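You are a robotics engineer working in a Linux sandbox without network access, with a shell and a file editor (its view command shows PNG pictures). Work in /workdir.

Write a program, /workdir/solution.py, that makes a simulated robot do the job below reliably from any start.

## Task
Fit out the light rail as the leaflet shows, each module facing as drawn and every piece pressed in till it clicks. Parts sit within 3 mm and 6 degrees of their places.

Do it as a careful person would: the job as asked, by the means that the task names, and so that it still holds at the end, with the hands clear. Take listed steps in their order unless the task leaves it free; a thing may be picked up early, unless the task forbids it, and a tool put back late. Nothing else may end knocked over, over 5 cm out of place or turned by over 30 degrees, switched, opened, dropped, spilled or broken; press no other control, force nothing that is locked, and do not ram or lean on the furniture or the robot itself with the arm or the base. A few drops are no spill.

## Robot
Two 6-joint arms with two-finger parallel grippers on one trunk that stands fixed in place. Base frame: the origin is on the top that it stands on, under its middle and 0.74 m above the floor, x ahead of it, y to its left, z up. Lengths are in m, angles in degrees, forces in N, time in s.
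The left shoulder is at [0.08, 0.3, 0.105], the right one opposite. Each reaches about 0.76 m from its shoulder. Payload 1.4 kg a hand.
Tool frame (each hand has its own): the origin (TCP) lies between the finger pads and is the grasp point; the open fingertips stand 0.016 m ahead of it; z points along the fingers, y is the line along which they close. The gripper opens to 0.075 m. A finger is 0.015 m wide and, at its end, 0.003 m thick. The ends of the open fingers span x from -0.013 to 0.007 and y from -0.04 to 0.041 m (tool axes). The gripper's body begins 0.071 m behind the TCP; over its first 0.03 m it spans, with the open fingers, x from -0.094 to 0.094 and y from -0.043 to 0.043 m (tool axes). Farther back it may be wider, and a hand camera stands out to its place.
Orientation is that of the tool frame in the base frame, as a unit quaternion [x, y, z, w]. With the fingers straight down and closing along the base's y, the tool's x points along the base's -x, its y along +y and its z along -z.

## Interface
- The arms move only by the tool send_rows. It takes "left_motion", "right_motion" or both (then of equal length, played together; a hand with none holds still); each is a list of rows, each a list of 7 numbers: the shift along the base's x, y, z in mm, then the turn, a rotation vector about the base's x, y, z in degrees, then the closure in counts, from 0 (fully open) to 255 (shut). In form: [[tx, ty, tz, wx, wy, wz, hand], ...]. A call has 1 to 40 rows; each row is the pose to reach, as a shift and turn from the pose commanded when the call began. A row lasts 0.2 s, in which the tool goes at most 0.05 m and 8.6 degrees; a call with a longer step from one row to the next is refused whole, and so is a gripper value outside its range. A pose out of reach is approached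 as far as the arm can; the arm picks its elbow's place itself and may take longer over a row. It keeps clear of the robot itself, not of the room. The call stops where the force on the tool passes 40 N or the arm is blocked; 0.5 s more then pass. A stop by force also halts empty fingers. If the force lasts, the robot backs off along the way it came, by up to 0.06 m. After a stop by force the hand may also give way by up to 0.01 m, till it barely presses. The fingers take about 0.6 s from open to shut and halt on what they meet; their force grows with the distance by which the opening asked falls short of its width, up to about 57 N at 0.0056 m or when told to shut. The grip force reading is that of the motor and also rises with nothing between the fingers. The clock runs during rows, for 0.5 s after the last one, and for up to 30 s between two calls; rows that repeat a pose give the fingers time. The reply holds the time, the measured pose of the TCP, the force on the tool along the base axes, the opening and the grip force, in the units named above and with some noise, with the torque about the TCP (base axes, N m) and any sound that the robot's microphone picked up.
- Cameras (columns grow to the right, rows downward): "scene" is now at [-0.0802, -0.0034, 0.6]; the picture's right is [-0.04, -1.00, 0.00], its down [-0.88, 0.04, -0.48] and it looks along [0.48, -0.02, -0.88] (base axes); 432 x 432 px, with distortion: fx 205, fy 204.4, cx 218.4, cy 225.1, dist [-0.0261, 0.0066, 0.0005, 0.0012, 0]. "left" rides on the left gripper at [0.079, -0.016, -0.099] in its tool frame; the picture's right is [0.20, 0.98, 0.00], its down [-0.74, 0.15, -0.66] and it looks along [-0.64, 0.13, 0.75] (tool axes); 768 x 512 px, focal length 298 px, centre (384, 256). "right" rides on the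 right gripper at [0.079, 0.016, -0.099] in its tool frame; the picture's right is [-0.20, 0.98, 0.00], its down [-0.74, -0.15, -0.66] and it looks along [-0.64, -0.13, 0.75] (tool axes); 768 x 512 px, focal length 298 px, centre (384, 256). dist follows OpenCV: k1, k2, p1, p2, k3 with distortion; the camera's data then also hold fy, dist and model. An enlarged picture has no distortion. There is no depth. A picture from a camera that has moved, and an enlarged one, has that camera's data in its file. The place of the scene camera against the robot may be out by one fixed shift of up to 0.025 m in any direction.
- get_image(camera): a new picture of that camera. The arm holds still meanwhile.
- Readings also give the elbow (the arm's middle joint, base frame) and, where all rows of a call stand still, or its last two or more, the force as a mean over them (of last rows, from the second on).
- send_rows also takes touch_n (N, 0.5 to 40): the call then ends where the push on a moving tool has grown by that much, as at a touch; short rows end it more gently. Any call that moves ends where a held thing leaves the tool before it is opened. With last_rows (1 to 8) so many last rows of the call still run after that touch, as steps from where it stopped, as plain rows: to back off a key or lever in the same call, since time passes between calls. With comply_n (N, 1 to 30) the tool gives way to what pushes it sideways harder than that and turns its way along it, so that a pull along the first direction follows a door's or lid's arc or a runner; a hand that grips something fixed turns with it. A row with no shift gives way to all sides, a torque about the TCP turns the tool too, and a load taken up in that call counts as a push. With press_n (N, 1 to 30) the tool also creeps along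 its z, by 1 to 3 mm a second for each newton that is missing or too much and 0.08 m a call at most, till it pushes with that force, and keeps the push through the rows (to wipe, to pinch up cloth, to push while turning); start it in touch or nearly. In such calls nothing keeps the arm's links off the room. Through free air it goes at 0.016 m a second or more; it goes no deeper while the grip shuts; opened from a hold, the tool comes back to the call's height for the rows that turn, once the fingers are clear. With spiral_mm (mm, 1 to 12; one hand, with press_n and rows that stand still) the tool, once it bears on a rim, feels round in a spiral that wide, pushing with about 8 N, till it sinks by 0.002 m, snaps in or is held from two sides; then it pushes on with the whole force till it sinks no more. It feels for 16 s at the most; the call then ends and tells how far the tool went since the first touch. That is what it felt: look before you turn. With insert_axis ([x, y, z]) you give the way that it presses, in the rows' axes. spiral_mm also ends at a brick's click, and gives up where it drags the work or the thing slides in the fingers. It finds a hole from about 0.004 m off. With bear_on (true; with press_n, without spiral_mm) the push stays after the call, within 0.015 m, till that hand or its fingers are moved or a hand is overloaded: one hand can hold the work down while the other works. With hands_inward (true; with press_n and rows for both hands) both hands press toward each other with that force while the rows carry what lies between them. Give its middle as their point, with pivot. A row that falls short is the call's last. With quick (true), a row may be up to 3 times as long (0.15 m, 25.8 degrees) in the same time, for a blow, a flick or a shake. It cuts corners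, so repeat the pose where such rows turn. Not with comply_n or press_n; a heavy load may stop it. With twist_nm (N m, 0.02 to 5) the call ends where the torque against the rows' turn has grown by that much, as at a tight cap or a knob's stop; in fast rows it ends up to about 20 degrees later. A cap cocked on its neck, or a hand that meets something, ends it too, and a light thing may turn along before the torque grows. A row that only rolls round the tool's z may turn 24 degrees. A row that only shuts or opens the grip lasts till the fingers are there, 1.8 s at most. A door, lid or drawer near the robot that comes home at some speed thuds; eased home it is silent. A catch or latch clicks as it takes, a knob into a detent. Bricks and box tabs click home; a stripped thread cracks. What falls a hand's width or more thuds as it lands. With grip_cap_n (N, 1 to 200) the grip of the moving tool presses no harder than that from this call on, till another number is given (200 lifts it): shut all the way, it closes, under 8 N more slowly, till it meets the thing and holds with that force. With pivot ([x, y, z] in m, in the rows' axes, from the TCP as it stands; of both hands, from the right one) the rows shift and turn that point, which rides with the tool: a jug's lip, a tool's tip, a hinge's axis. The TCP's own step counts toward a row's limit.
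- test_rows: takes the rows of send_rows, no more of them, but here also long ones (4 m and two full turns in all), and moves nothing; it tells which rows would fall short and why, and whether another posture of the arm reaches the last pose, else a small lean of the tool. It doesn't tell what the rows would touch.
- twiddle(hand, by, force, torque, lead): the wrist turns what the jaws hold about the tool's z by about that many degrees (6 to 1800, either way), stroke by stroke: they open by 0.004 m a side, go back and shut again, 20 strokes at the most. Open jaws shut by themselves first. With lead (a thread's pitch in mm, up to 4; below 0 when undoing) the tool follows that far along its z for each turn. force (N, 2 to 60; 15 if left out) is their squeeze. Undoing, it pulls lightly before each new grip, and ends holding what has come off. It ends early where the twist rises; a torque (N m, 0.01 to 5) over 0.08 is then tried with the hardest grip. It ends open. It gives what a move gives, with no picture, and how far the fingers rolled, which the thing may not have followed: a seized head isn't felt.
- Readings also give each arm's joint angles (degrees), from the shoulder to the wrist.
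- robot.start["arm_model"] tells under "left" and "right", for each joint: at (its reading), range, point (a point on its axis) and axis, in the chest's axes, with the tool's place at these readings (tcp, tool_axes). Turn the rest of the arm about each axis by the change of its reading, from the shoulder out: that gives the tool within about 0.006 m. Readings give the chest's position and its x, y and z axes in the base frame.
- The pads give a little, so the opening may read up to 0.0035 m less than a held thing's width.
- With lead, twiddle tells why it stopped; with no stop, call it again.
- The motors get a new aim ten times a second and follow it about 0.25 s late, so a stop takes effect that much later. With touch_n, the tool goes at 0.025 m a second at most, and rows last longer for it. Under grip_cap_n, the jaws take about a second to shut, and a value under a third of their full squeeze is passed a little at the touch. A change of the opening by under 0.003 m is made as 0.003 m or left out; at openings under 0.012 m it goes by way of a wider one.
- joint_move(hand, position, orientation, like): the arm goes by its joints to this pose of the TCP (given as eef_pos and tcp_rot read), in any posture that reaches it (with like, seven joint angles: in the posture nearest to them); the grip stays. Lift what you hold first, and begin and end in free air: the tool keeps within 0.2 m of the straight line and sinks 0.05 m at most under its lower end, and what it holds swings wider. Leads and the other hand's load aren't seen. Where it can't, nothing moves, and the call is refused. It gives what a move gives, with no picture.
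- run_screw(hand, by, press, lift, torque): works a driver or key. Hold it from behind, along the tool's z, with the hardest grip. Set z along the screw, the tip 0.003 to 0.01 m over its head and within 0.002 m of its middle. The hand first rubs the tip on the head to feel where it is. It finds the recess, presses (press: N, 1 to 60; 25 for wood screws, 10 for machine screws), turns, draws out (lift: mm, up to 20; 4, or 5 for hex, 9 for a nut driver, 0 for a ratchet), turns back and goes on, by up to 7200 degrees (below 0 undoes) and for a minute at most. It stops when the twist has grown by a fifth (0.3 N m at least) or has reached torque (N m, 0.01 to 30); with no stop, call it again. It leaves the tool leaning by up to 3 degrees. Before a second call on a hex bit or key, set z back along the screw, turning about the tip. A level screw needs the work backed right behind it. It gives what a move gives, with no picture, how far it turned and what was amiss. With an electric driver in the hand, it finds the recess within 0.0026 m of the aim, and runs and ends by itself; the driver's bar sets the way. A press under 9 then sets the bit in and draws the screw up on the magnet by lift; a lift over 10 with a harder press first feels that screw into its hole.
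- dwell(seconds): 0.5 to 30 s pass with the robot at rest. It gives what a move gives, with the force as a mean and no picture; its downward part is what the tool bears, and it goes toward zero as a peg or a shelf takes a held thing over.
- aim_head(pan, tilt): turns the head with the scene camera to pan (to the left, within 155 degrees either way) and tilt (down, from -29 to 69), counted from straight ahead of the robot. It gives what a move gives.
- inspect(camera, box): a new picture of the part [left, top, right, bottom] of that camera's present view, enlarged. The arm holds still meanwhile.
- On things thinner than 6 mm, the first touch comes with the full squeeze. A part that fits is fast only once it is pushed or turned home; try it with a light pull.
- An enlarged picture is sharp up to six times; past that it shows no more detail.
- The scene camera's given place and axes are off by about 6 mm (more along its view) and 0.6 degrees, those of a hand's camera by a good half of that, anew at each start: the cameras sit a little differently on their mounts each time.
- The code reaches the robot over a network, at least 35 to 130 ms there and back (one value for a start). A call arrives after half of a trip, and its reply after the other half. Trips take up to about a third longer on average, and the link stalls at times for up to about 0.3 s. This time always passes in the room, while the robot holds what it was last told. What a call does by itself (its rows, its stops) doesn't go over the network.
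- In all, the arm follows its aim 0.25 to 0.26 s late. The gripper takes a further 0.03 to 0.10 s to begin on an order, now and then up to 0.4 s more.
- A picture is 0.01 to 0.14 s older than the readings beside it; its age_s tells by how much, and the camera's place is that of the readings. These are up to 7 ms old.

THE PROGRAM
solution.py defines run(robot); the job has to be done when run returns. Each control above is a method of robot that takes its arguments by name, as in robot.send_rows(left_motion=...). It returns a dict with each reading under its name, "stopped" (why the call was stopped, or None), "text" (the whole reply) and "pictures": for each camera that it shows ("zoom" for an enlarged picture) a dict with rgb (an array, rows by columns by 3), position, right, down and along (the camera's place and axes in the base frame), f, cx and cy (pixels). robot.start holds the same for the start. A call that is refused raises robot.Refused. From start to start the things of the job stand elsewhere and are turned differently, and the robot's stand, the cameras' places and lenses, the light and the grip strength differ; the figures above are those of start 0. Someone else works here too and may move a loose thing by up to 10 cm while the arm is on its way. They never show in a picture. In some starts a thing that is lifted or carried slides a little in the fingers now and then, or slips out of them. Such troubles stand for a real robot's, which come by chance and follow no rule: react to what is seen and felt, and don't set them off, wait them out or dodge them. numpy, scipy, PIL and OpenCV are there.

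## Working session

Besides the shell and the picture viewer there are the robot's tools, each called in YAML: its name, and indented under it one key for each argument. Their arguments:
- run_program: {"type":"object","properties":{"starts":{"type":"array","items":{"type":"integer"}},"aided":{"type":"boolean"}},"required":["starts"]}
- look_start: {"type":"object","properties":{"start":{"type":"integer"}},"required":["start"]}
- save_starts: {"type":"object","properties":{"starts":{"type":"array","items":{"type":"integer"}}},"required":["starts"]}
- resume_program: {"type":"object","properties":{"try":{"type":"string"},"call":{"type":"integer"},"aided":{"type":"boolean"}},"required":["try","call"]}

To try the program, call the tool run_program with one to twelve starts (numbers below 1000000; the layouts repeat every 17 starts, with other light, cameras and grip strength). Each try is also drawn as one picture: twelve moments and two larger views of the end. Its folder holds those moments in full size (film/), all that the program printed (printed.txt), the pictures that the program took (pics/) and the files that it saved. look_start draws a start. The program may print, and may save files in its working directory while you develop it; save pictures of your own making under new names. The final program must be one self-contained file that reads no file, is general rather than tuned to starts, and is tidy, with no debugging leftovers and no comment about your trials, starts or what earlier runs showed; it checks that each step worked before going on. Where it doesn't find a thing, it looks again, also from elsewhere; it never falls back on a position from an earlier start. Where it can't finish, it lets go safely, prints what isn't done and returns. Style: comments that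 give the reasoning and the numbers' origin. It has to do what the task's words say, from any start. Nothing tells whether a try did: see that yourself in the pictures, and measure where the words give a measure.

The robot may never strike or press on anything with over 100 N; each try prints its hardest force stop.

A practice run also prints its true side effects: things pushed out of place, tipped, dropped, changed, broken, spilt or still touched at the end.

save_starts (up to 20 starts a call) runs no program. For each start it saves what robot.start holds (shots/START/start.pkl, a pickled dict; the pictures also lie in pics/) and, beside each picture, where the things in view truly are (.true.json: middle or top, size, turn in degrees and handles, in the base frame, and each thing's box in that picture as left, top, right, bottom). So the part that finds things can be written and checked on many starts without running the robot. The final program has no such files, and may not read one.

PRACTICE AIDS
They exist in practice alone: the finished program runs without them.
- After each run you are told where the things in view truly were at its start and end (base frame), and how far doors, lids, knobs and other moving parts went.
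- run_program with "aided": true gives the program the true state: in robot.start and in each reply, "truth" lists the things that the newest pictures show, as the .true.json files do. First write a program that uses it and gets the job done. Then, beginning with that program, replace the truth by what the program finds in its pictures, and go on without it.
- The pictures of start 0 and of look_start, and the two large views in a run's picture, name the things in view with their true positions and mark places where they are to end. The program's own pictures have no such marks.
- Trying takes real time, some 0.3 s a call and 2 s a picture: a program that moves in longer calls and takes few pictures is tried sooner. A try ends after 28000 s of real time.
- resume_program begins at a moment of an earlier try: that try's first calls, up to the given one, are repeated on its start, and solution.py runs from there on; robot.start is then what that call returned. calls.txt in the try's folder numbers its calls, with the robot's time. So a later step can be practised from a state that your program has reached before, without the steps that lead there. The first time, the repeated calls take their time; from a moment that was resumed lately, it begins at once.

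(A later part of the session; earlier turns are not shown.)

run_program:
  starts: [317,318,319,320,321,322,323,324]

```text
start 317: the program ran to its end; ended at 642 s after 434 calls; force stops 0; side effects: none; picture: runs/060_start317/film.png
truly, at the start (base frame, m): feed module middle [0.321, -0.093, 0.013], turned -8.0 degrees; red light module middle [0.296, -0.003, 0.016], turned 62.0 degrees; white light module middle [0.384, -0.011, 0.016], turned 9.0 degrees; yellow light module middle [0.168, 0.037, 0.016], turned -88.0 degrees; purple light module middle [0.325, 0.092, 0.016], turned 89.0 degrees; end cap middle [0.413, 0.145, 0.011], turned -29.0 degrees; end cap middle [0.355, -0.468, 0.011], turned 124.0 degrees; light rail leaflet middle [0.581, -0.015, 0.133], turned -85.0 degrees
truly, at the end (base frame, m): feed module middle [0.235, 0.055, 0.021], turned -90.0 degrees; green light module middle [0.235, -0.007, 0.024], turned -90.0 degrees; red light module middle [0.235, -0.069, 0.024], turned -90.0 degrees; white light module middle [0.235, -0.131, 0.024], turned -90.0 degrees; yellow light module middle [0.235, -0.193, 0.024], turned -90.0 degrees; purple light module middle [0.235, -0.255, 0.024], turned -90.0 degrees; end cap middle [0.235, 0.099, 0.023], turned 90.0 degrees; end cap middle [0.235, -0.299, 0.023], turned 90.0 degrees
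All eight parts have snapped into the rail.

start 318: the program ran to its end; ended at 694 s after 485 calls; force stops 0; side effects: none; picture: runs/060_start318/film.png
truly, at the start (base frame, m): feed module middle [0.221, -0.057, 0.013], turned -138.0 degrees; green light module middle [0.17, -0.197, 0.016], turned -19.0 degrees; red light module middle [0.264, 0.224, 0.016], turned -38.0 degrees; white light module middle [-0.059, 0.134, 0.016], turned 137.0 degrees; yellow light module middle [0.681, 0.337, 0.016], turned -141.0 degrees; purple light module middle [0.51, 0.389, 0.016], turned -35.0 degrees; end cap middle [0.471, 0.166, 0.011], turned 56.0 degrees; end cap middle [0.358, 0.04, 0.011], turned 105.0 degrees; light rail leaflet middle [0.557, -0.009, 0.133], turned -138.0 degrees
truly, at the end (base frame, m): feed module middle [0.417, 0.297, 0.021], turned -135.0 degrees; green light module middle [0.373, 0.253, 0.024], turned -135.0 degrees; red light module middle [0.329, 0.209, 0.024], turned -135.0 degrees; white light module middle [0.285, 0.165, 0.024], turned -135.0 degrees; yellow light module middle [0.242, 0.122, 0.024], turned -135.0 degrees; purple light module middle [0.198, 0.078, 0.024], turned -135.0 degrees; end cap middle [0.448, 0.328, 0.023], turned 45.0 degrees; end cap middle [0.167, 0.047, 0.023], turned 45.0 degrees
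Setback: the green module isn't where it was
All eight parts have snapped into the rail.

start 319: the program ran to its end; ended at 810 s after 531 calls; force stops 0; side effects: none; picture: runs/060_start319/film.png
truly, at the start (base frame, m): feed module middle [0.106, 0.027, 0.013], turned 47.0 degrees; green light module middle [0.199, 0.0, 0.016], turned -119.0 degrees; red light module middle [0.548, 0.502, 0.016], turned 82.0 degrees; white light module middle [0.486, 0.209, 0.016], turned 97.0 degrees; yellow light module middle [0.327, 0.283, 0.016], turned -141.0 degrees; purple light module middle [0.636, 0.391, 0.016], turned -35.0 degrees; end cap middle [0.724, 0.439, 0.011], turned 176.0 degrees; end cap middle [0.39, 0.106, 0.011], turned 166.0 degrees; light rail leaflet middle [0.568, 0.011, 0.133], turned -128.0 degrees
truly, at the end (base frame, m): feed module middle [0.488, 0.368, 0.021], turned -135.0 degrees; green light module middle [0.444, 0.324, 0.024], turned -135.0 degrees; red light module middle [0.4, 0.28, 0.024], turned -134.0 degrees; white light module middle [0.357, 0.236, 0.024], turned -135.0 degrees; yellow light module middle [0.313, 0.193, 0.024], turned -135.0 degrees; purple light module middle [0.269, 0.149, 0.024], turned -135.0 degrees; end cap middle [0.237, 0.117, 0.023], turned -135.0 degrees; end cap middle [0.519, 0.399, 0.023], turned 45.0 degrees
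Setback: the white module isn't where it was
Setback: the right arm stopped: stopped in row 15 (right hand): the held thing left the tool; the commanded pose is now the measured one
All eight parts have snapped into the rail.

start 320: the program ran to its end; ended at 681 s after 452 calls; force stops 0; side effects: none; picture: runs/060_start320/film.png
truly, at the start (base frame, m): feed module middle [0.334, -0.127, 0.013], turned -106.0 degrees; green light module middle [0.107, 0.153, 0.016], turned 21.0 degrees; red light module middle [0.015, 0.655, 0.016], turned 158.0 degrees; white light module middle [0.354, 0.336, 0.016], turned 51.0 degrees; yellow light module middle [0.176, 0.465, 0.016], turned 17.0 degrees; purple light module middle [0.33, 0.528, 0.016], turned 150.0 degrees; end cap middle [0.341, 0.186, 0.011], turned -108.0 degrees; end cap middle [0.294, 0.05, 0.011], turned -156.0 degrees; light rail leaflet middle [0.552, 0.383, 0.133], turned -104.0 degrees
truly, at the end (base frame, m): feed module middle [0.235, 0.455, 0.021], turned -90.0 degrees; green light module middle [0.235, 0.393, 0.024], turned -90.0 degrees; red light module middle [0.235, 0.331, 0.024], turned -90.0 degrees; white light module middle [0.235, 0.269, 0.025], turned -90.0 degrees; yellow light module middle [0.235, 0.207, 0.024], turned -90.0 degrees; purple light module middle [0.235, 0.145, 0.024], turned -90.0 degrees; end cap middle [0.235, 0.101, 0.023], turned 90.0 degrees; light rail leaflet middle [0.552, 0.383, 0.133], turned -104.0 degrees
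All eight parts have snapped into the rail.

start 321: the program ran to its end; ended at 684 s after 451 calls; force stops 1, the hardest at 40 N; side effects: none; picture: runs/060_start321/film.png
truly, at the start (base frame, m): feed module middle [0.225, -0.057, 0.013], turned -38.0 degrees; green light module middle [0.287, -0.203, 0.016], turned -2.0 degrees; red light module middle [0.269, 0.318, 0.016], turned -4.0 degrees; white light module middle [0.075, 0.097, 0.016], turned 74.0 degrees; yellow light module middle [0.577, 0.56, 0.016], turned -57.0 degrees; purple light module middle [0.324, 0.113, 0.016], turned 72.0 degrees; end cap middle [0.539, 0.401, 0.011], turned -67.0 degrees; end cap middle [0.516, 0.266, 0.011], turned -67.0 degrees; light rail leaflet middle [0.561, -0.025, 0.133], turned -145.0 degrees
truly, at the end (base frame, m): feed module middle [0.417, 0.297, 0.021], turned -135.0 degrees; green light module middle [0.373, 0.253, 0.024], turned -135.0 degrees; red light module middle [0.329, 0.209, 0.024], turned -135.0 degrees; white light module middle [0.286, 0.166, 0.024], turned -135.0 degrees; yellow light module middle [0.242, 0.122, 0.024], turned -135.0 degrees; purple light module middle [0.198, 0.077, 0.024], turned -135.0 degrees; end cap middle [0.167, 0.046, 0.023], turned 44.0 degrees; end cap middle [0.448, 0.328, 0.023], turned -135.0 degrees
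All eight parts have snapped into the rail.

start 322: the program ran to its end; ended at 693 s after 454 calls; force stops 0; side effects: none; picture: runs/060_start322/film.png
truly, at the start (base frame, m): feed module middle [0.025, -0.123, 0.013], turned -70.0 degrees; green light module middle [0.308, 0.078, 0.016], turned 37.0 degrees; red light module middle [0.262, 0.282, 0.016], turned 54.0 degrees; white light module middle [0.477, 0.207, 0.016], turned -145.0 degrees; yellow light module middle [0.379, 0.371, 0.016], turned -148.0 degrees; purple light module middle [0.543, 0.289, 0.016], turned 89.0 degrees; end cap middle [0.48, 0.396, 0.011], turned 88.0 degrees; end cap middle [0.177, -0.017, 0.011], turned -55.0 degrees; light rail leaflet middle [0.529, -0.051, 0.133], turned -120.0 degrees
truly, at the end (base frame, m): feed module middle [0.417, 0.297, 0.021], turned -135.0 degrees; green light module middle [0.373, 0.253, 0.024], turned -135.0 degrees; red light module middle [0.329, 0.209, 0.024], turned -135.0 degrees; white light module middle [0.285, 0.165, 0.024], turned -135.0 degrees; yellow light module middle [0.242, 0.121, 0.024], turned -135.0 degrees; purple light module middle [0.198, 0.078, 0.024], turned -135.0 degrees; end cap middle [0.448, 0.328, 0.024], turned -135.0 degrees; end cap middle [0.167, 0.047, 0.023], turned 45.0 degrees
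Setback: the left arm stopped: stopped in row 6 (left hand): the held thing left the tool; the commanded pose is now the measured one
All eight parts have snapped into the rail.

start 323: the program ran to its end; ended at 879 s after 575 calls; force stops 0; side effects: none; picture: runs/060_start323/film.png
truly, at the start (base frame, m): feed module middle [0.735, 0.383, 0.013], turned 100.0 degrees; green light module middle [0.541, 0.495, 0.016], turned -39.0 degrees; red light module middle [0.315, -0.045, 0.016], turned 165.0 degrees; white light module middle [0.284, 0.225, 0.016], turned 48.0 degrees; yellow light module middle [0.115, 0.045, 0.016], turned 155.0 degrees; purple light module middle [0.163, -0.184, 0.016], turned -179.0 degrees; end cap middle [0.24, 0.146, 0.011], turned 100.0 degrees; end cap middle [0.163, 0.184, 0.011], turned 19.0 degrees; light rail leaflet middle [0.266, 0.544, 0.133], turned 36.0 degrees
truly, at the end (base frame, m): feed module middle [0.29, 0.127, 0.021], turned 45.0 degrees; green light module middle [0.333, 0.171, 0.025], turned 45.0 degrees; red light module middle [0.377, 0.215, 0.024], turned 45.0 degrees; white light module middle [0.421, 0.259, 0.024], turned 45.0 degrees; yellow light module middle [0.465, 0.302, 0.024], turned 45.0 degrees; purple light module middle [0.509, 0.346, 0.024], turned 45.0 degrees; end cap middle [0.54, 0.377, 0.024], turned -135.0 degrees; end cap middle [0.259, 0.096, 0.023], turned -134.0 degrees; light rail leaflet middle [0.266, 0.544, 0.133], turned 36.0 degrees
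Setback: the left arm stopped: stopped in row 6 (left hand): the held thing left the tool; the commanded pose is now the measured one
Setback: the yellow module isn't where it was
Setback: the left arm stopped: stopped in row 14 (left hand): the held thing left the tool; the commanded pose is now the measured one
All eight parts have snapped into the rail.

start 324: the program ran to its end; ended at 977 s after 667 calls; force stops 0; side effects: none; picture: runs/060_start324/film.png
truly, at the start (base frame, m): feed module middle [0.698, 0.454, 0.013], turned 132.0 degrees; green light module middle [0.65, 0.261, 0.016], turned 127.0 degrees; red light module middle [0.123, -0.017, 0.016], turned 100.0 degrees; white light module middle [0.35, 0.262, 0.016], turned 165.0 degrees; yellow light module middle [0.367, -0.14, 0.016], turned 67.0 degrees; purple light module middle [0.251, -0.243, 0.016], turned 64.0 degrees; end cap middle [0.155, 0.079, 0.011], turned 67.0 degrees; end cap middle [0.325, 0.157, 0.011], turned 96.0 degrees; light rail leaflet middle [0.301, 0.507, 0.133], turned 52.0 degrees
truly, at the end (base frame, m): feed module middle [0.361, 0.057, 0.021], turned 45.0 degrees; green light module middle [0.404, 0.1, 0.024], turned 45.0 degrees; red light module middle [0.448, 0.144, 0.024], turned 45.0 degrees; white light module middle [0.492, 0.188, 0.024], turned 45.0 degrees; yellow light module middle [0.536, 0.232, 0.024], turned 45.0 degrees; purple light module middle [0.58, 0.276, 0.024], turned 45.0 degrees; end cap middle [0.33, 0.026, 0.023], turned -135.0 degrees; end cap middle [0.611, 0.307, 0.023], turned 45.0 degrees; light rail leaflet middle [0.284, 0.528, 0.133], turned 45.0 degrees
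Setback: the left arm stopped: stopped in row 6 (left hand): the held thing left the tool; the commanded pose is now the measured one
Setback: it didn't snap in
All eight parts have snapped into the rail.
```

View /workdir/runs/059_start309/film.png

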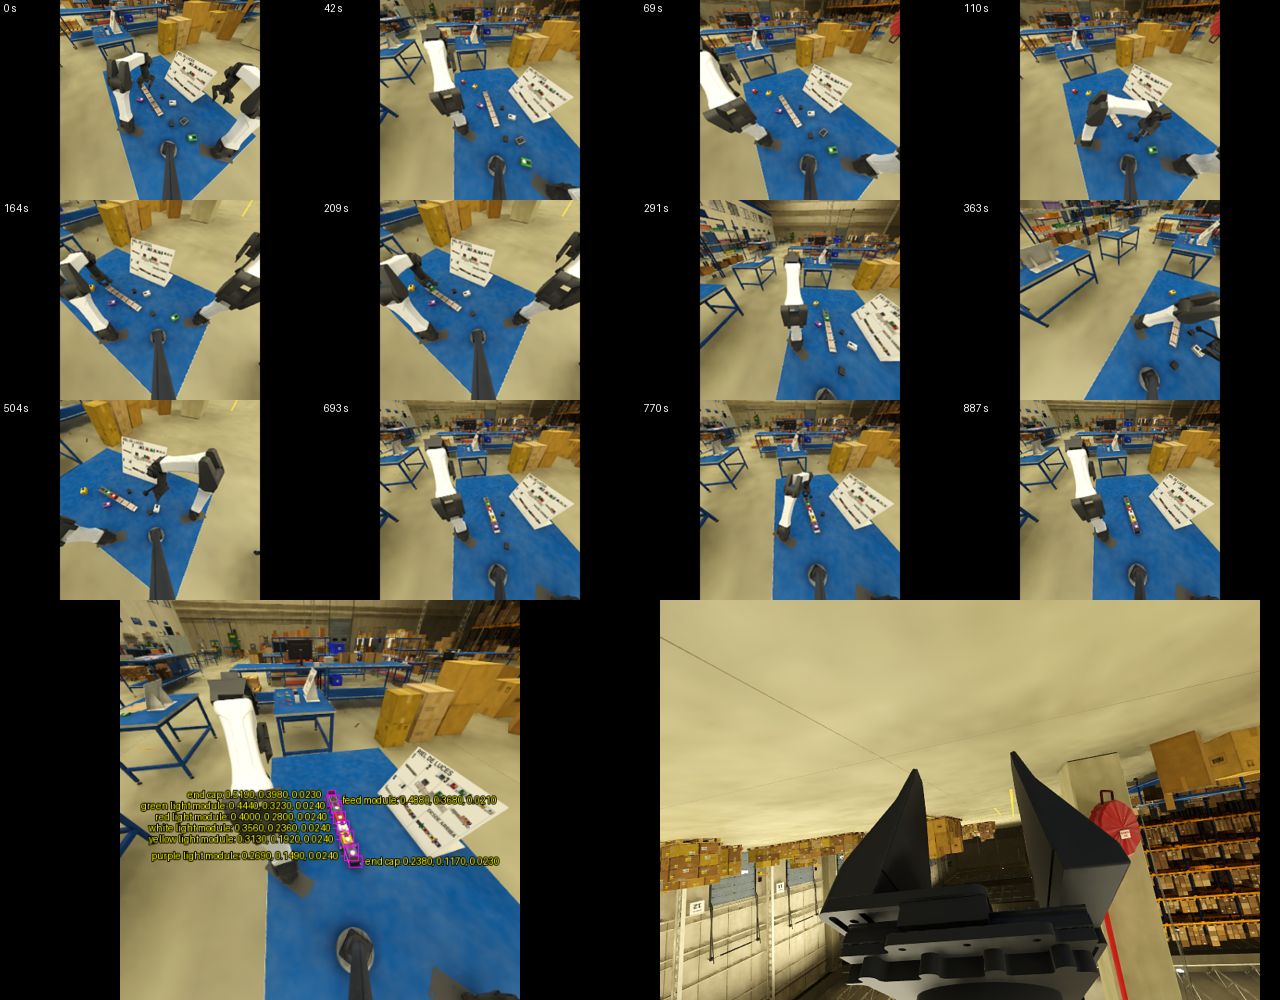

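```bash
cd /workdir && sed -n 620,1200p solution.py
```

```text
            keep &= ~(against_rail & (edges["along"][:, 1] != 0))
    return {name: column[keep] for name, column in edges.items()}


def likeness(picture, edges, poses, blur=0, on_bench=True):
    """For each pose, the sum over the edges of how well their two sides match, and how many of the
    edges are in view. A loose thing's outline should have the bench outside it."""
    total, count = np.zeros(len(poses)), np.zeros(len(poses))
    for colour in set(edges["colour"]):
        for outline in (False, True):
            k = (edges["colour"] == colour) & (edges["outline"] == outline)
            if k.any():
                at, out, depth = edges["at"][k], edges["out"][k], edges["depth"][k, None]
                inner = picture.read(colour, apply(poses, at - out * depth), blur)
                beyond = apply(poses, at + out * np.maximum(depth, 0.0025 * outline))
                if outline and on_bench:
                    match = inner * picture.read("bench", beyond, blur)
                else:
                    match = inner - picture.read(colour, beyond, blur)
                total += np.nansum(match, 1)
                count += np.isfinite(match).sum(1)
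    return total, count


def evolve(score, T, cover, basin):
    """The best pose near T, given its covariance. A match shows only within its basin, so poses are
    first strewn densely enough to hit it, and the best of them bred. Then a cloud narrows in."""
    draw, firmness = np.random.default_rng(0), np.linalg.inv(cover)

    def ranked(x, progress):
        return x[np.argsort((x @ firmness * x).sum(1) - score(T @ nudge(x), progress))]

    def cloud(cover, n):
        return draw.normal(size=(n, 6)) @ np.linalg.cholesky(cover).T

    mean, narrow = np.zeros(6), np.linalg.inv(firmness + np.linalg.inv(basin))
    cells = np.sqrt(np.linalg.det(cover) / np.linalg.det(narrow))
    if cells > 8:
        x = cloud(cover, int(np.clip(30 * cells, 400, 8000)))
        for width in (0.8, 0.6, 0.4):
            x = np.repeat(ranked(x, 0)[:40], 12, 0) + width * cloud(narrow, 480)
        mean = ranked(x, 0)[0]
    for progress in (0, 0.2, 0.4, 0.6, 0.8):
        best = ranked(np.vstack([mean, mean + cloud(narrow, 200)]), progress)[:20]
        mean, narrow = best.mean(0), 1.2 * np.cov(best.T) + 0.1 * narrow
    return T @ nudge(mean)


def search(picture, thing, T, cover, blockers, frame=None, on_bench=True):
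    """Coarse fit by colours. The covariance is that of the given frame, else of T."""
    frame = T if frame is None else frame
    edges, rest = visible_edges(thing, T, picture, blockers), inv(frame) @ T
    if not len(edges["at"]):
        return T
    size = np.median(norm(apply(rest, edges["at"])))
    widest = min(cover[:3, :3].max() ** 0.5 / 2, 0.002) * picture.f / norm(frame[:3, 3] - picture.eye)

    def score(frames, progress):
        blur = round(widest * (1 - progress) ** 2)
        return np.concatenate([likeness(picture, edges, some @ rest, blur, on_bench)[0]
                               for some in np.array_split(frames, 1 + len(frames) // 1000)])

    return evolve(score, frame, cover, variance(3, np.degrees(0.003 / size))) @ rest


def find_edges(picture, edges, T, reach):
    """Looks across each expected edge, up to reach pixels, for the sharpest step out of its colour.
    Gives the steps' pixels, the directions looked along, which were in view and which found."""
    P = apply(T, edges["at"])
    uv = picture.pixels(P)
    along, out = (picture.pixels(P + 1e-4 * edges[k] @ T[:3, :3].T) - uv for k in ("along", "out"))
    across = unit(along[:, ::-1] * [1, -1])
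    across *= np.sign((across * out).sum(1))[:, None]
    offsets = np.arange(-reach - 2, reach + 2.1, 0.5)
    strip = uv[:, None] + across[:, None] * offsets[:, None]
    colour = np.zeros(strip.shape[:2])
    for name in set(edges["colour"]):
        k = edges["colour"] == name
        colour[k] = sample(picture.map(name), strip[k])
    rgb = sample(picture.rgb, strip, 0)
    step = norm(rgb[:, :-4] - rgb[:, 4:])
    before, here, after = step[:, 1:-3], step[:, 2:-2], step[:, 3:-1]
    leaves = np.clip(np.nan_to_num(colour[:, :-8] - colour[:, 8:]), 0, 0.6)
    gain = here * leaves * (here >= before) * (here >= after)
    k = np.arange(len(P)), gain.argmax(1)
    peak = 0.25 * (before[k] - after[k]) / (before[k] - 2 * here[k] + after[k] - 1e-6)
    in_view = np.isfinite(colour).all(1) & ((P - picture.eye) @ picture.T[:3, 2] > 0.03)
    found = in_view & (gain[k] > 2.5)
    # No edge can show where a thing has its own colour behind it, as a cap has in the rail's floor.
    in_view &= found | ~((colour.min(1) > 0.5) & edges["outline"] & (sample(picture.rail, uv, 0) > 0))
    return uv + across * (offsets[k[1] + 4] + peak * found)[:, None], across, in_view, found


class Fit:
    """A thing's pose T, fitted to its edges in some pictures, starting from a pose with this
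    covariance in the given frame. share is the part of the edges in view that agree with the result,
    count their number, and cover the covariance that remains."""

    def __init__(self, pictures, thing, T, cover, blockers, frame=None, reaches=(6, 4, 2.5, 1.5)):
        frame = T if frame is None else frame
        rest, x = inv(frame) @ T, np.zeros(6)
        for reach in reaches:
            now = frame @ nudge(x) @ rest
            views = []
            for picture in pictures:
                # An enlarged picture is searched over more of its pixels, though a smaller angle.
                wide = reach * np.sqrt(max(picture.f / pictures[0].f, 1))
                edges = visible_edges(thing, now, picture, blockers)
                uv, across, in_view, found = find_edges(picture, edges, now, wide)
                views.append((picture, apply(rest, edges["at"][found]), uv[found], across[found],
                              edges["weight"][found], wide, in_view.sum()))
            for _ in range(4):
                F = frame @ nudge(x)
                # The first pose holds the fit back only till the edges have been picked out.
                H = np.linalg.inv(cover) / (9 if reach == reaches[-1] else 1)
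                g, self.count = -H @ x, 0
                for picture, at, uv, across, weight, wide, _ in views:
                    P = apply(F, at)
                    miss = ((uv - picture.pixels(P)) * across).sum(1)
                    C = apply(inv(picture.T), P)
                    pull = np.c_[across, -(across * C[:, :2]).sum(1) / C[:, 2]] * picture.f / C[:, 2:]
                    pull = pull @ picture.T[:3, :3].T @ F[:3, :3]
                    J = np.c_[pull, np.cross(at, pull)]
                    w = weight ** 2 / (1 + (3 * miss / wide) ** 2)
                    H, g = H + J.T @ (J * w[:, None]), g + J.T @ (w * miss)
                    self.count += int((abs(miss) < 0.6 * wide).sum())
                x = x + np.linalg.solve(H, g)
        self.T = frame @ nudge(x) @ rest
        self.misses = sum(view[-1] for view in views) - self.count
        self.share = self.count / max(self.count + self.misses, 1)
        self.cover = np.linalg.inv(H)


def ribbed(picture, T, blockers):
    """Whether a cap at T has its ribs on the face that is its top there; None if that doesn't show.
    The three ribs are 5 mm apart, and their flanks show as thin lines when seen from the side."""
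    P = apply(T, np.stack(np.broadcast_arrays(np.arange(-90, 91)[:, None] * 1e-4,
                                              np.linspace(-0.011, 0.011, 88), CAP[2]), -1))
    x, _, z = unit(apply(inv(T), picture.eye) - CAP * Z)
    probes = P[::30, ::29].reshape(-1, 3)
    hidden = behind(probes, picture.eye, blockers) | np.isnan(picture.read("drab", probes))
    if abs(x) < 0.2 or z < 0.35 or hidden.any():
        return None
    strips = sample(picture.rgb, picture.pixels(P)).reshape(len(P), 4, -1).mean(-1)
    sharp, soft = (cv2.GaussianBlur(strips, (1, 0), 0, sigmaY=sigma) for sigma in (1.5, 8))
    lines = abs(sharp - soft)
    peaks = cv2.dilate(lines, np.ones((7, 1))).mean(1)
    faintest = np.min([peaks[k:k + 41] for k in (20, 70, 120)], 0).max()
    # Grain alone gives lines of up to 2.6 times the median, and up to 0.5 grey levels. Ribs give over
    # 3 levels, but seen at a slant they fill so much of the face that they raise the median too.
    return faintest > 4 * min(np.median(lines), 0.3)


# ------------------------------------------------------------------ what is where
# The joint readings are off by degrees and the cameras by millimetres. One Kalman filter holds
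# these errors together with the places of the things; every sighting of a thing that lies flat on
# the bench improves both.

class Estimate:
    """The filter: all unknowns x, and their covariance."""

    def __init__(self):
        self.x, self.cover = np.zeros(0), np.zeros((0, 0))

    def add(self, sigma, guess=0):
        """Takes in new unknowns and gives their indices."""
        self.x = np.r_[self.x, guess + np.zeros(len(sigma))]
        self.cover = block_diag(self.cover, np.diag(np.square(sigma)))
        return np.arange(len(self.x) - len(sigma), len(self.x))

    def loosen(self, index, sigma):
        """Allows that these unknowns have changed by so much."""
        self.cover = self.cover.copy()
        self.cover[index, index] += np.square(sigma)

    @staticmethod
    def slope(model, index, x):
        """The pose that the model gives for x, and how it changes with x."""
        T, J = model(x), np.zeros((6, len(x)))
        J[:, index] = gap(T, np.array([model(x + 1e-5 * e) for e in np.eye(len(x))[index]])).T / 1e-5
        return T, J

    def doubt(self, model, index):
        """The covariance of a model's pose."""
        J = self.slope(model, index, self.x)[1]
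        return J @ self.cover @ J.T

    def update(self, model, index, seen, cover):
        """Takes in a measured pose, unless it is over seven standard deviations off."""
        x = self.x
        for _ in range(3):
            T, J = self.slope(model, index, x)
            miss = gap(T, seen) + J @ (x - self.x)
            S = J @ self.cover @ J.T + cover
            gain = self.cover @ J.T @ np.linalg.inv(S)
            x = self.x + gain @ miss
        if miss @ np.linalg.solve(S, miss) > 7 ** 2:
            return False
        self.x, self.cover = x, self.cover - gain @ S @ gain.T
        return True


class Spot:
    """Where a thing lies: a first pose, and unknown corrections to it along the base's axes.
    Height and tilt are unknown only for a thing that isn't flat on the bench."""

    def __init__(self, estimate, T, mm=50, degrees=15, level=True):
        self.estimate, self.first, self.level = estimate, T, level
        self.free = [0, 1, 5] if level else list(range(6))
        self.index = estimate.add(spread(mm, degrees)[self.free])

    def model(self, x):
        change = np.zeros(6)
        change[self.free] = x[self.index]
        return pose(nudge(change)[:3, :3] @ self.first[:3, :3], self.first[:3, 3] + change[:3])

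    @property
    def T(self):
        return self.model(self.estimate.x)

    def shifts(self):
        """How much a loose thing may have been nudged, by degrees of surprise."""
        return [(self.index, spread(mm, degrees)[self.free]) for mm, degrees in ((0.1, 0.1), (6, 8))]


class Hold:
    """Where a part is in a hand. The flat pads centre and square it; between them it may lie
    anyhow, and slide. A cap is too plain to show how far it has turned there, so it is taken to
    be turned as it was when it was picked up."""
    level = False

    def __init__(self, arm, part):
        self.arm, self.estimate, in_tool = arm, arm.estimate, inv(arm.tool) @ part.spot.T
        self.plain, self.upset, self.least_width = part.is_cap, not part.spot.level, 2 * part.half.min()
        across = np.argmax(abs(in_tool[1, :3]))
        way = in_tool[:3, across] * np.sign(in_tool[1, across])
        square = nudge(np.r_[0, 0, 0, np.cross(way, Y)])[:3, :3]
        self.middle, self.turned = in_tool[:3, 3] * [1, 0, 1], square @ in_tool[:3, :3]
        self.own = self.estimate.add(spread([1.2, 0.25, 1.2], [0.4, 0.4 if self.plain else 1.5, 0.4]))
        self.index = np.r_[self.own, arm.errors]

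    def in_tool(self, x=None):
        x = self.estimate.x if x is None else x
        return pose(t=self.middle) @ nudge(x[self.own]) @ pose(self.turned)

    def model(self, x):
        return self.arm.model()(x) @ self.in_tool(x)

    @property
    def T(self):
        return self.model(self.estimate.x)

    @property
    def empty(self):
        """Whether the fingers are too near each other to have the part between them."""
        return self.arm.opening < self.least_width - 0.005

    @property
    def doubtful(self):
        """Whether a cap may have turned after all. Being short, it would snap in even 9 degrees askew."""
        return self.plain and (self.upset or norm(self.estimate.x[self.own[:3]]) > 0.003)

    def shifts(self):
        return [(self.own, spread([mm, 0.02, mm], [0.1, 0.05 if self.plain else degrees, 0.1]))
                for mm, degrees in ((0.15, 0.3), (3, 6), (7, 20))]


def sight(estimate, picture, thing, blockers, changes, frame=np.eye(4), guess=None, cover=None):
    """Fits a thing near where it is expected, and tells the filter. While the fit is poor, it allows
    for ever greater changes, given as unknowns and their spread. The frame, given in the thing's own,
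    is about the middle of what is seen of it. Tells whether the thing was there; None if too little of
    it would be in view."""
    def model(x):
        return inv(picture.model(x)) @ thing.spot.model(x) @ frame

    picture.T, T = picture.model(estimate.x), thing.spot.T if guess is None else guess
    least = 8 if isinstance(thing.spot, Hold) else 18 if thing.colour == "dark" else 30       # edge points
    if likeness(picture, visible_edges(thing, T, picture, blockers), T[None])[1][0] < least:
        return None
    index = np.unique(np.r_[picture.index, thing.spot.index])
    best, needed = None, 0.6
    for change in changes:
        trial = copy.copy(estimate)
        trial.loosen(*change)
        doubt = 2 * trial.doubt(model, index) + variance(0.7, 0.3) if cover is None else cover
        # Edges alone find a thing that is within a few pixels; colours have to bring it that near.
        near = change is changes[0] and np.diag(doubt)[:3].max() < 0.0016 ** 2
        found = T if near else search(picture, thing, T, doubt, blockers, T @ frame, thing.spot.level)
        fit = Fit([picture], thing, found, np.diag(np.diag(doubt)), blockers, found @ frame)
        if change is not changes[0] and thing.colour and isinstance(thing.spot, Spot):
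            needed = max(needed, 0.8)           # some edges of a loose part would also fit elsewhere
        if fit.share > needed and fit.count >= least and trial.update(
                model, index, inv(picture.T) @ fit.T @ frame, fit.cover + variance(0.1, 0.05)):
            best, needed = trial, fit.share + 0.05 + 3 / fit.count
        if needed > 0.88:
            break
    if best:
        estimate.x, estimate.cover = best.x, best.cover
        picture.T = picture.model(estimate.x)
    return best is not None


# ------------------------------------------------------------------ driving an arm
# A joint is a spring with friction: it stays behind its command by a dead band, and beyond that
# presses in proportion to the distance. Both figures are measured from commands and readings.

PLAY = np.array([0.25, 0.65, 0.52, 0.40, 0.30, 0.40])      # degrees, half the dead band
STIFFNESS = np.array([80, 80, 80, 10, 10, 10])             # N m per radian
BACKLASH = np.array([0.08, 0.03, 0.03, 0.05, 0.08, 0.06])  # degrees, from one look to the next
PARKED = np.array([50.0, -8, 68, 80, 0, 0])                # the hand is then above the leaflet's top


def lead(way):
    """How far commands have to be ahead for the joints to move this way."""
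    return PLAY * np.clip(way / 0.03, -1, 1)


class Setback(Exception):
    """A step didn't go as planned."""


class Link:
    """The robot's controls, and the newest of its readings."""

    def __init__(self, robot):
        self.robot, self.readings, self.clicked = robot, dict(robot.start), False

    def call(self, control, **arguments):
        try:
            reply = getattr(self.robot, control)(**arguments)
        except self.robot.Refused as refusal:
            raise Setback(f"{control} was refused: {refusal}") from None
        self.readings.update(reply)
        self.clicked |= "snap" in reply["text"] or "click" in reply["text"]
        return reply


class Arm:
    """Poses and joint angles here are the true ones as far as they are known. The robot's own
    readings and commands differ from them by the errors of the joints and of the foot."""

    def __init__(self, link, estimate, side):
        self.link, self.estimate, self.side = link, estimate, side
        self.lens = link.readings["pictures"][side]
        self.mount = inv(self.read_pose) @ Picture(self.lens).T
        # The wrist's readings are the worst. The first guesses are the give of the arm under its
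        # own weight, measured by sightings of the bench. A turn of the foot is the same as an
        # error of the swing. The figures for the camera's mount are the stated ones.
        self.joint_errors = estimate.add([0.8, 1.0, 1.2, 2.5, 2.5, 3.0], [0, 0.6, 0, 0.5, 0, 0])
        self.foot_errors = estimate.add(spread([5, 5, 2.5], [0.6, 0.6, 0.01]), spread([0, 0, -3], [-0.2, -0.9, 0]))
        self.mount_errors = estimate.add(spread([2, 2, 3.5], 0.3))
        self.errors = np.r_[self.joint_errors, self.foot_errors]
        self.aim, self.asked = self.read_pose, FULL_OPENING      # as last commanded
        self.last_looked, self.parked = self.q, PARKED * [SIDE[side], 1, 1, 1, 1, 1]

    def reading(self, name):
        return self.link.readings[f"{self.side}_{name}"]

    @property
    def read_pose(self):
        return pose(Rotation.from_quat(self.reading("tcp_rot")).as_matrix(), self.reading("eef_pos"))

    @property
    def opening(self):
        return self.reading("gripper_width")

    def angles(self, given):
        """The joint angles for a tool pose as the robot gives or takes it."""
        return inverse(FEET[self.side], given, 0) + self.estimate.x[self.joint_errors]

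    def given(self, q):
        """The reverse of that, within the robot's limits."""
        return forward(FEET[self.side], np.clip(q - self.estimate.x[self.joint_errors], LOWEST, HIGHEST))

    def solve(self, T):
        """The joint angles that bring the tool to these poses, or as near as the elbow allows."""
        return inverse(self.foot, T, LOWEST[2] + 1 + self.estimate.x[self.joint_errors[2]])

    def slack(self, q):
        """Degrees left to the nearest joint limit."""
        q = q - self.estimate.x[self.joint_errors]
        return np.nan_to_num(np.minimum(q - LOWEST, HIGHEST - q).min(-1), nan=-99)

    @property
    def q(self):
        return self.angles(self.read_pose)

    @property
    def is_parked(self):
        return abs(self.q - self.parked).max() < 2

    @property
    def sent(self):
        return self.angles(self.aim)

    @property
    def foot(self):
        return FEET[self.side] @ nudge(self.estimate.x[self.foot_errors])

    @property
    def tool(self):
        return forward(self.foot, self.q)

    def model(self):
        """The tool's pose at the present reading, as a function of the filter's unknowns."""
        read = inverse(FEET[self.side], self.read_pose, 0)
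        return lambda x: forward(FEET[self.side] @ nudge(x[self.foot_errors]), read + x[self.joint_errors])

    def balls(self, q, opening):
        frames = arm_frames(self.foot, q)
        shapes = [*LINK_BALLS, np.vstack(hand_balls(self.side, opening)), FOOT_BALLS]
        return np.vstack([placed(T, some) for T, some in zip([*frames[:3], frames[-1], self.foot], shapes)])

    def look(self, box=None):
        """A picture of the hand's camera, whose pose is a function of the filter's unknowns."""
        if box is None:
            data = self.link.call("get_image", camera=self.side)["pictures"][self.side]
        else:
            data = self.link.call("inspect", camera=self.side, box=box)["pictures"]["zoom"]
        # The joints' errors change: by the gears' backlash with any move, and by about 0.2 degrees
        # with the posture over a long one.
        travel = abs(self.q - self.last_looked).max()
        self.estimate.loosen(self.joint_errors, BACKLASH + 0.2 * np.sqrt(min(travel / 40, 1)))
        self.last_looked, tool = self.q, self.model()
        picture = Picture(data)
        picture.camera, picture.index = self, np.r_[self.errors, self.mount_errors]
        picture.model = lambda x: tool(x) @ self.mount @ nudge(x[self.mount_errors])
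        picture.T = picture.model(self.estimate.x)
        picture.hide_hand(self.tool, self.opening)
        return picture

    def sight_fingers(self):
        """Learns from the fingers in its picture how the camera sits. Tells whether they showed."""
        picture = Picture(self.link.call("get_image", camera=self.side)["pictures"][self.side])
        picture.T, fingers, cover = self.mount, Fingers(self.opening), variance(3, 0.3)
        fit = Fit([picture], fingers, search(picture, fingers, np.eye(4), cover, [], on_bench=False), cover, [])
        return fit.share > 0.8 and self.estimate.update(
            lambda x: inv(self.mount @ nudge(x[self.mount_errors])), self.mount_errors,
            inv(self.mount) @ fit.T, fit.cover + variance(0.4, 0.1))

    def look_at(self, point, radius):
        """An enlarged picture round a point, from where the hand is."""
        seen = apply(inv(self.tool @ self.mount), point)
        size = np.array(self.lens["rgb"].shape[1::-1])
        half = size * np.clip(self.lens["f"] * radius / seen[2] / size[1], 1 / 12, 1 / 2)
        middle = np.clip(size / 2 + self.lens["f"] * seen[:2] / seen[2], half, size - half)
        return self.look(np.r_[middle - half, middle + half].round().astype(int).tolist())

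    def send(self, path):
        """Commands these joint angles, one row each, or more where a row couldn't go so far."""
        path = np.vstack([self.sent, path])
        moves = gap(self.given(path[:-1]), self.given(path[1:]))
        counts = 1 + np.maximum(norm(moves[:, :3]) / 0.045, np.degrees(norm(moves[:, 3:])) / 7.5).astype(int)
        poses = self.given(np.vstack([np.linspace(a, b, n + 1)[1:] for a, b, n in zip(path, path[1:], counts)]))
        closure = round(255 * (1 - self.asked / FULL_OPENING))
        while len(poses):
            turns = Rotation.from_matrix(poses[:40, :3, :3] @ self.aim[:3, :3].T).as_rotvec(degrees=True)
            n = np.argmax(np.r_[norm(turns) > 130, True])       # rotation vectors wrap at 180
            rows = [[*map(float, 1000 * (T[:3, 3] - self.aim[:3, 3])), *map(float, w), closure]
                    for T, w in zip(poses[:n], turns)]
            reply = self.link.call("send_rows", **{self.side + "_motion": rows})
            self.aim, poses = poses[n - 1], poses[n:]
            if reply["stopped"] or "out of reach" in reply["text"]:
                self.link.call("dwell", seconds=0.5)       # it comes to rest about where it is commanded
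                self.aim = self.read_pose
                raise Setback(f"the {self.side} arm stopped: {reply['stopped'] or 'out of reach'}")
        # With the elbow nearly straight, the joints creep on for longer than a call waits.
        for _ in range(3 if self.q[2] < 42 else 0):
            before = self.q
            self.link.call("dwell", seconds=0.5)
            if abs(self.q - before).max() < 0.5:
                break

    def learn(self, q):
        """Commands are relative, so a miss in free air (from sag, or from a stop that has shifted
        the command) is made up for by taking the last command to lie that way, too. Friction
        causes misses as well, so only a part is taken, of 5 mm and 0.8 degrees at the most."""
        miss = gap(forward(self.foot, q), self.tool)
        excess = max(1, norm(miss[:3]) / 0.005, np.degrees(norm(miss[3:])) / 0.8)
        self.aim = self.aim @ nudge(0.6 * miss / excess)

    def travel(self, corners, mm=32, degrees=6):
        """Goes on straight lines in joint space through the corners, by so much a row."""
        fine = np.vstack([np.linspace(a, b, 40) for a, b in zip([self.q, *corners], corners)])
        T = forward(self.foot, fine)
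        moves = gap(T[:-1], T[1:])
        cost = np.max([norm(moves[:, :3]) * 1000 / mm, np.degrees(norm(moves[:, 3:])) / degrees,
                       abs(np.diff(fine, axis=0)).max(1) / (1.5 * degrees)], 0)
        way = np.r_[0, np.cumsum(cost + 1e-9)]
        # Half steps at both ends keep a held part from being jerked.
        marks = np.cumsum(np.r_[0.5, np.ones(int(way[-1])), 0.5])
        path = np.array([np.interp(marks * way[-1] / marks[-1], way, joint) for joint in fine.T]).T
        self.send([*path, path[-1] + 0.7 * lead(path[-1] - path[-2])])
        miss = gap(forward(self.foot, path[-1]), self.tool)
        if norm(miss[:3]) > 0.015:          # more than friction explains, so the command has shifted
            self.aim = self.aim @ nudge(miss)

    def glide(self, T, mm=10, learn=True):
        """Goes straight to a tool pose, after taking up the joints' play."""
        move = gap(self.tool, T)
        n = 2 + int(max(norm(move[:3]) * 1000 / mm, np.degrees(norm(move[3:])) / 4))
        path = self.solve(self.tool @ nudge(np.linspace(0 * move, move, n)))
        self.send([*path, path[-1]] + lead(path[-1] - path[0]))
        if learn:
            self.learn(path[-1])

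    def withdraw(self, T):
        self.glide(T, mm=14, learn=False)

    def descent(self, T):
        """The ways that the joints turn as the tool goes down from this pose. The shoulder, whose
        play is a centimetre of height when the arm is stretched, always counts as sinking."""
        q, lower = self.solve(np.array([T, shift(z=-0.01) @ T]))
        return np.where((lower - q > -0.01) | (np.arange(6) == 1), 1.0, -1.0)

    def poise(self, T):
        """Comes to a tool pose close by with each joint's play taken up as for going down from it."""
        q, way = self.solve(T), self.descent(T)
        back, ahead = q + lead(-way) - 0.25 * way, q + lead(way)
        self.send([back, back, q, ahead, ahead])
        self.learn(q)

    def sink(self, T):
        """Goes on from there, down to a tool pose. Only the three pitch joints turn for that. The
        others' commands go back to the middle of their play, or they would creep on sideways."""
        pitching = np.array([0, 1, 1, 1, 0, 0])
        start = self.sent - lead(self.descent(self.tool)) * (1 - pitching)
        self.send(np.linspace(start, start + (self.solve(T) - self.q) * pitching, 8))

    def push(self, point, force):
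        """Pushes straight down with a point, given in the tool's frame, by so much more than now.
        Each joint is given its own share; under a lower pose the soft wrist would walk sideways."""
        heights = apply(forward(self.foot, [self.q, *(self.q + 0.01 * np.eye(6))]), [point])[:, 0, 2]
        torques = force * (heights[0] - heights[1:]) / np.radians(0.01)
        # Under load the links give, by about 0.01 degrees a newton, which the readings don't show.
        self.estimate.loosen(self.joint_errors, 0.02 * force)
        self.send(self.sent + np.outer([0.25, 0.5, 0.75, 1], np.degrees(torques / STIFFNESS)))

    def relax(self):
        """Brings the command back to where the arm is, so that it presses on nothing."""
        self.send(np.linspace(self.sent, self.q, 3 + int(abs(self.q - self.sent).max() / 2))[1:])

    def grip(self, width):
        """Sets the opening; zero is the full squeeze."""
        if width != self.asked:
            self.asked = width
            self.send([self.sent] * 2)


# ------------------------------------------------------------------ the head

PAN_AXIS = np.array([-0.16, 0, 0.6])


class Head:
    """The scene camera on its pan and tilt."""

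    def __init__(self, link, estimate):
        self.link, self.estimate = link, estimate
        self.lens = link.readings["pictures"]["scene"]
        # The stated errors: one shift of up to 25 mm, and the camera's seat on the head.
        self.shift_errors = estimate.add([0.012] * 3)
        self.mount_errors = estimate.add(spread([3, 3, 5], 0.4))

    def look(self, pan, elevation, half_angle):
        """An enlarged picture, centred so many degrees below the horizon."""
        tilt = min(elevation, 69)
        if norm(np.subtract(self.link.readings["head pan, tilt"], (pan, tilt))) > 0.5:
            self.link.call("aim_head", pan=float(pan), tilt=float(tilt))
        f, size = self.lens["f"], len(self.lens["rgb"])
        half = min(f * np.tan(np.radians(half_angle)), size / 2 - 12)
        row = min(self.lens["cy"] + f * np.tan(np.radians(elevation - tilt)), size - half)
        box = np.array([self.lens["cx"], row] * 2) + half * np.array([-1, -1, 1, 1])
        reply = self.link.call("inspect", camera="scene", box=box.astype(int).tolist())
        picture = Picture(reply["pictures"]["zoom"])
        given = picture.T
        picture.camera, picture.index = self, np.r_[self.shift_errors, self.mount_errors]
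        picture.model = lambda x: shift(*x[self.shift_errors]) @ given @ nudge(x[self.mount_errors])
        picture.T = picture.model(self.estimate.x)
        return picture
```

```bash
cd /workdir && ls runs/060_start320 runs/060_start320/film; ls runs/060_start320/pics | tail -8; cat runs/060_start320/printed.txt; grep -n -i "snap\|click" runs/060_start320/calls.txt | cut -c1-220; echo; cat runs/060_start324/printed.txt; grep -n -i "snap\|click\|stop" runs/060_start324/calls.txt | cut -c1-220; head -5 runs/060_start324/calls.txt | cut -c1-300
```

```text
runs/060_start320:
calls.txt
film
film.png
pics
printed.txt
solution.py

runs/060_start320/film:
00_0s.png
01_27s.png
02_62s.png
03_95s.png
04_132s.png
05_167s.png
06_225s.png
07_279s.png
08_347s.png
09_433s.png
10_572s.png
11_681s.png
481_left.json
481_left.png
483_left.json
483_left.png
485_left.json
485_left.png
488_left.json
488_left.png
All eight parts have snapped into the rail.

Setback: the left arm stopped: stopped in row 6 (left hand): the held thing left the tool; the commanded pose is now the measured one
Setback: it didn't snap in
All eight parts have snapped into the rail.
1 2.0 s aim_head
2 2.1 s inspect
3 3.8 s aim_head
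4 3.9 s inspect
5 5.3 s aim_head
```

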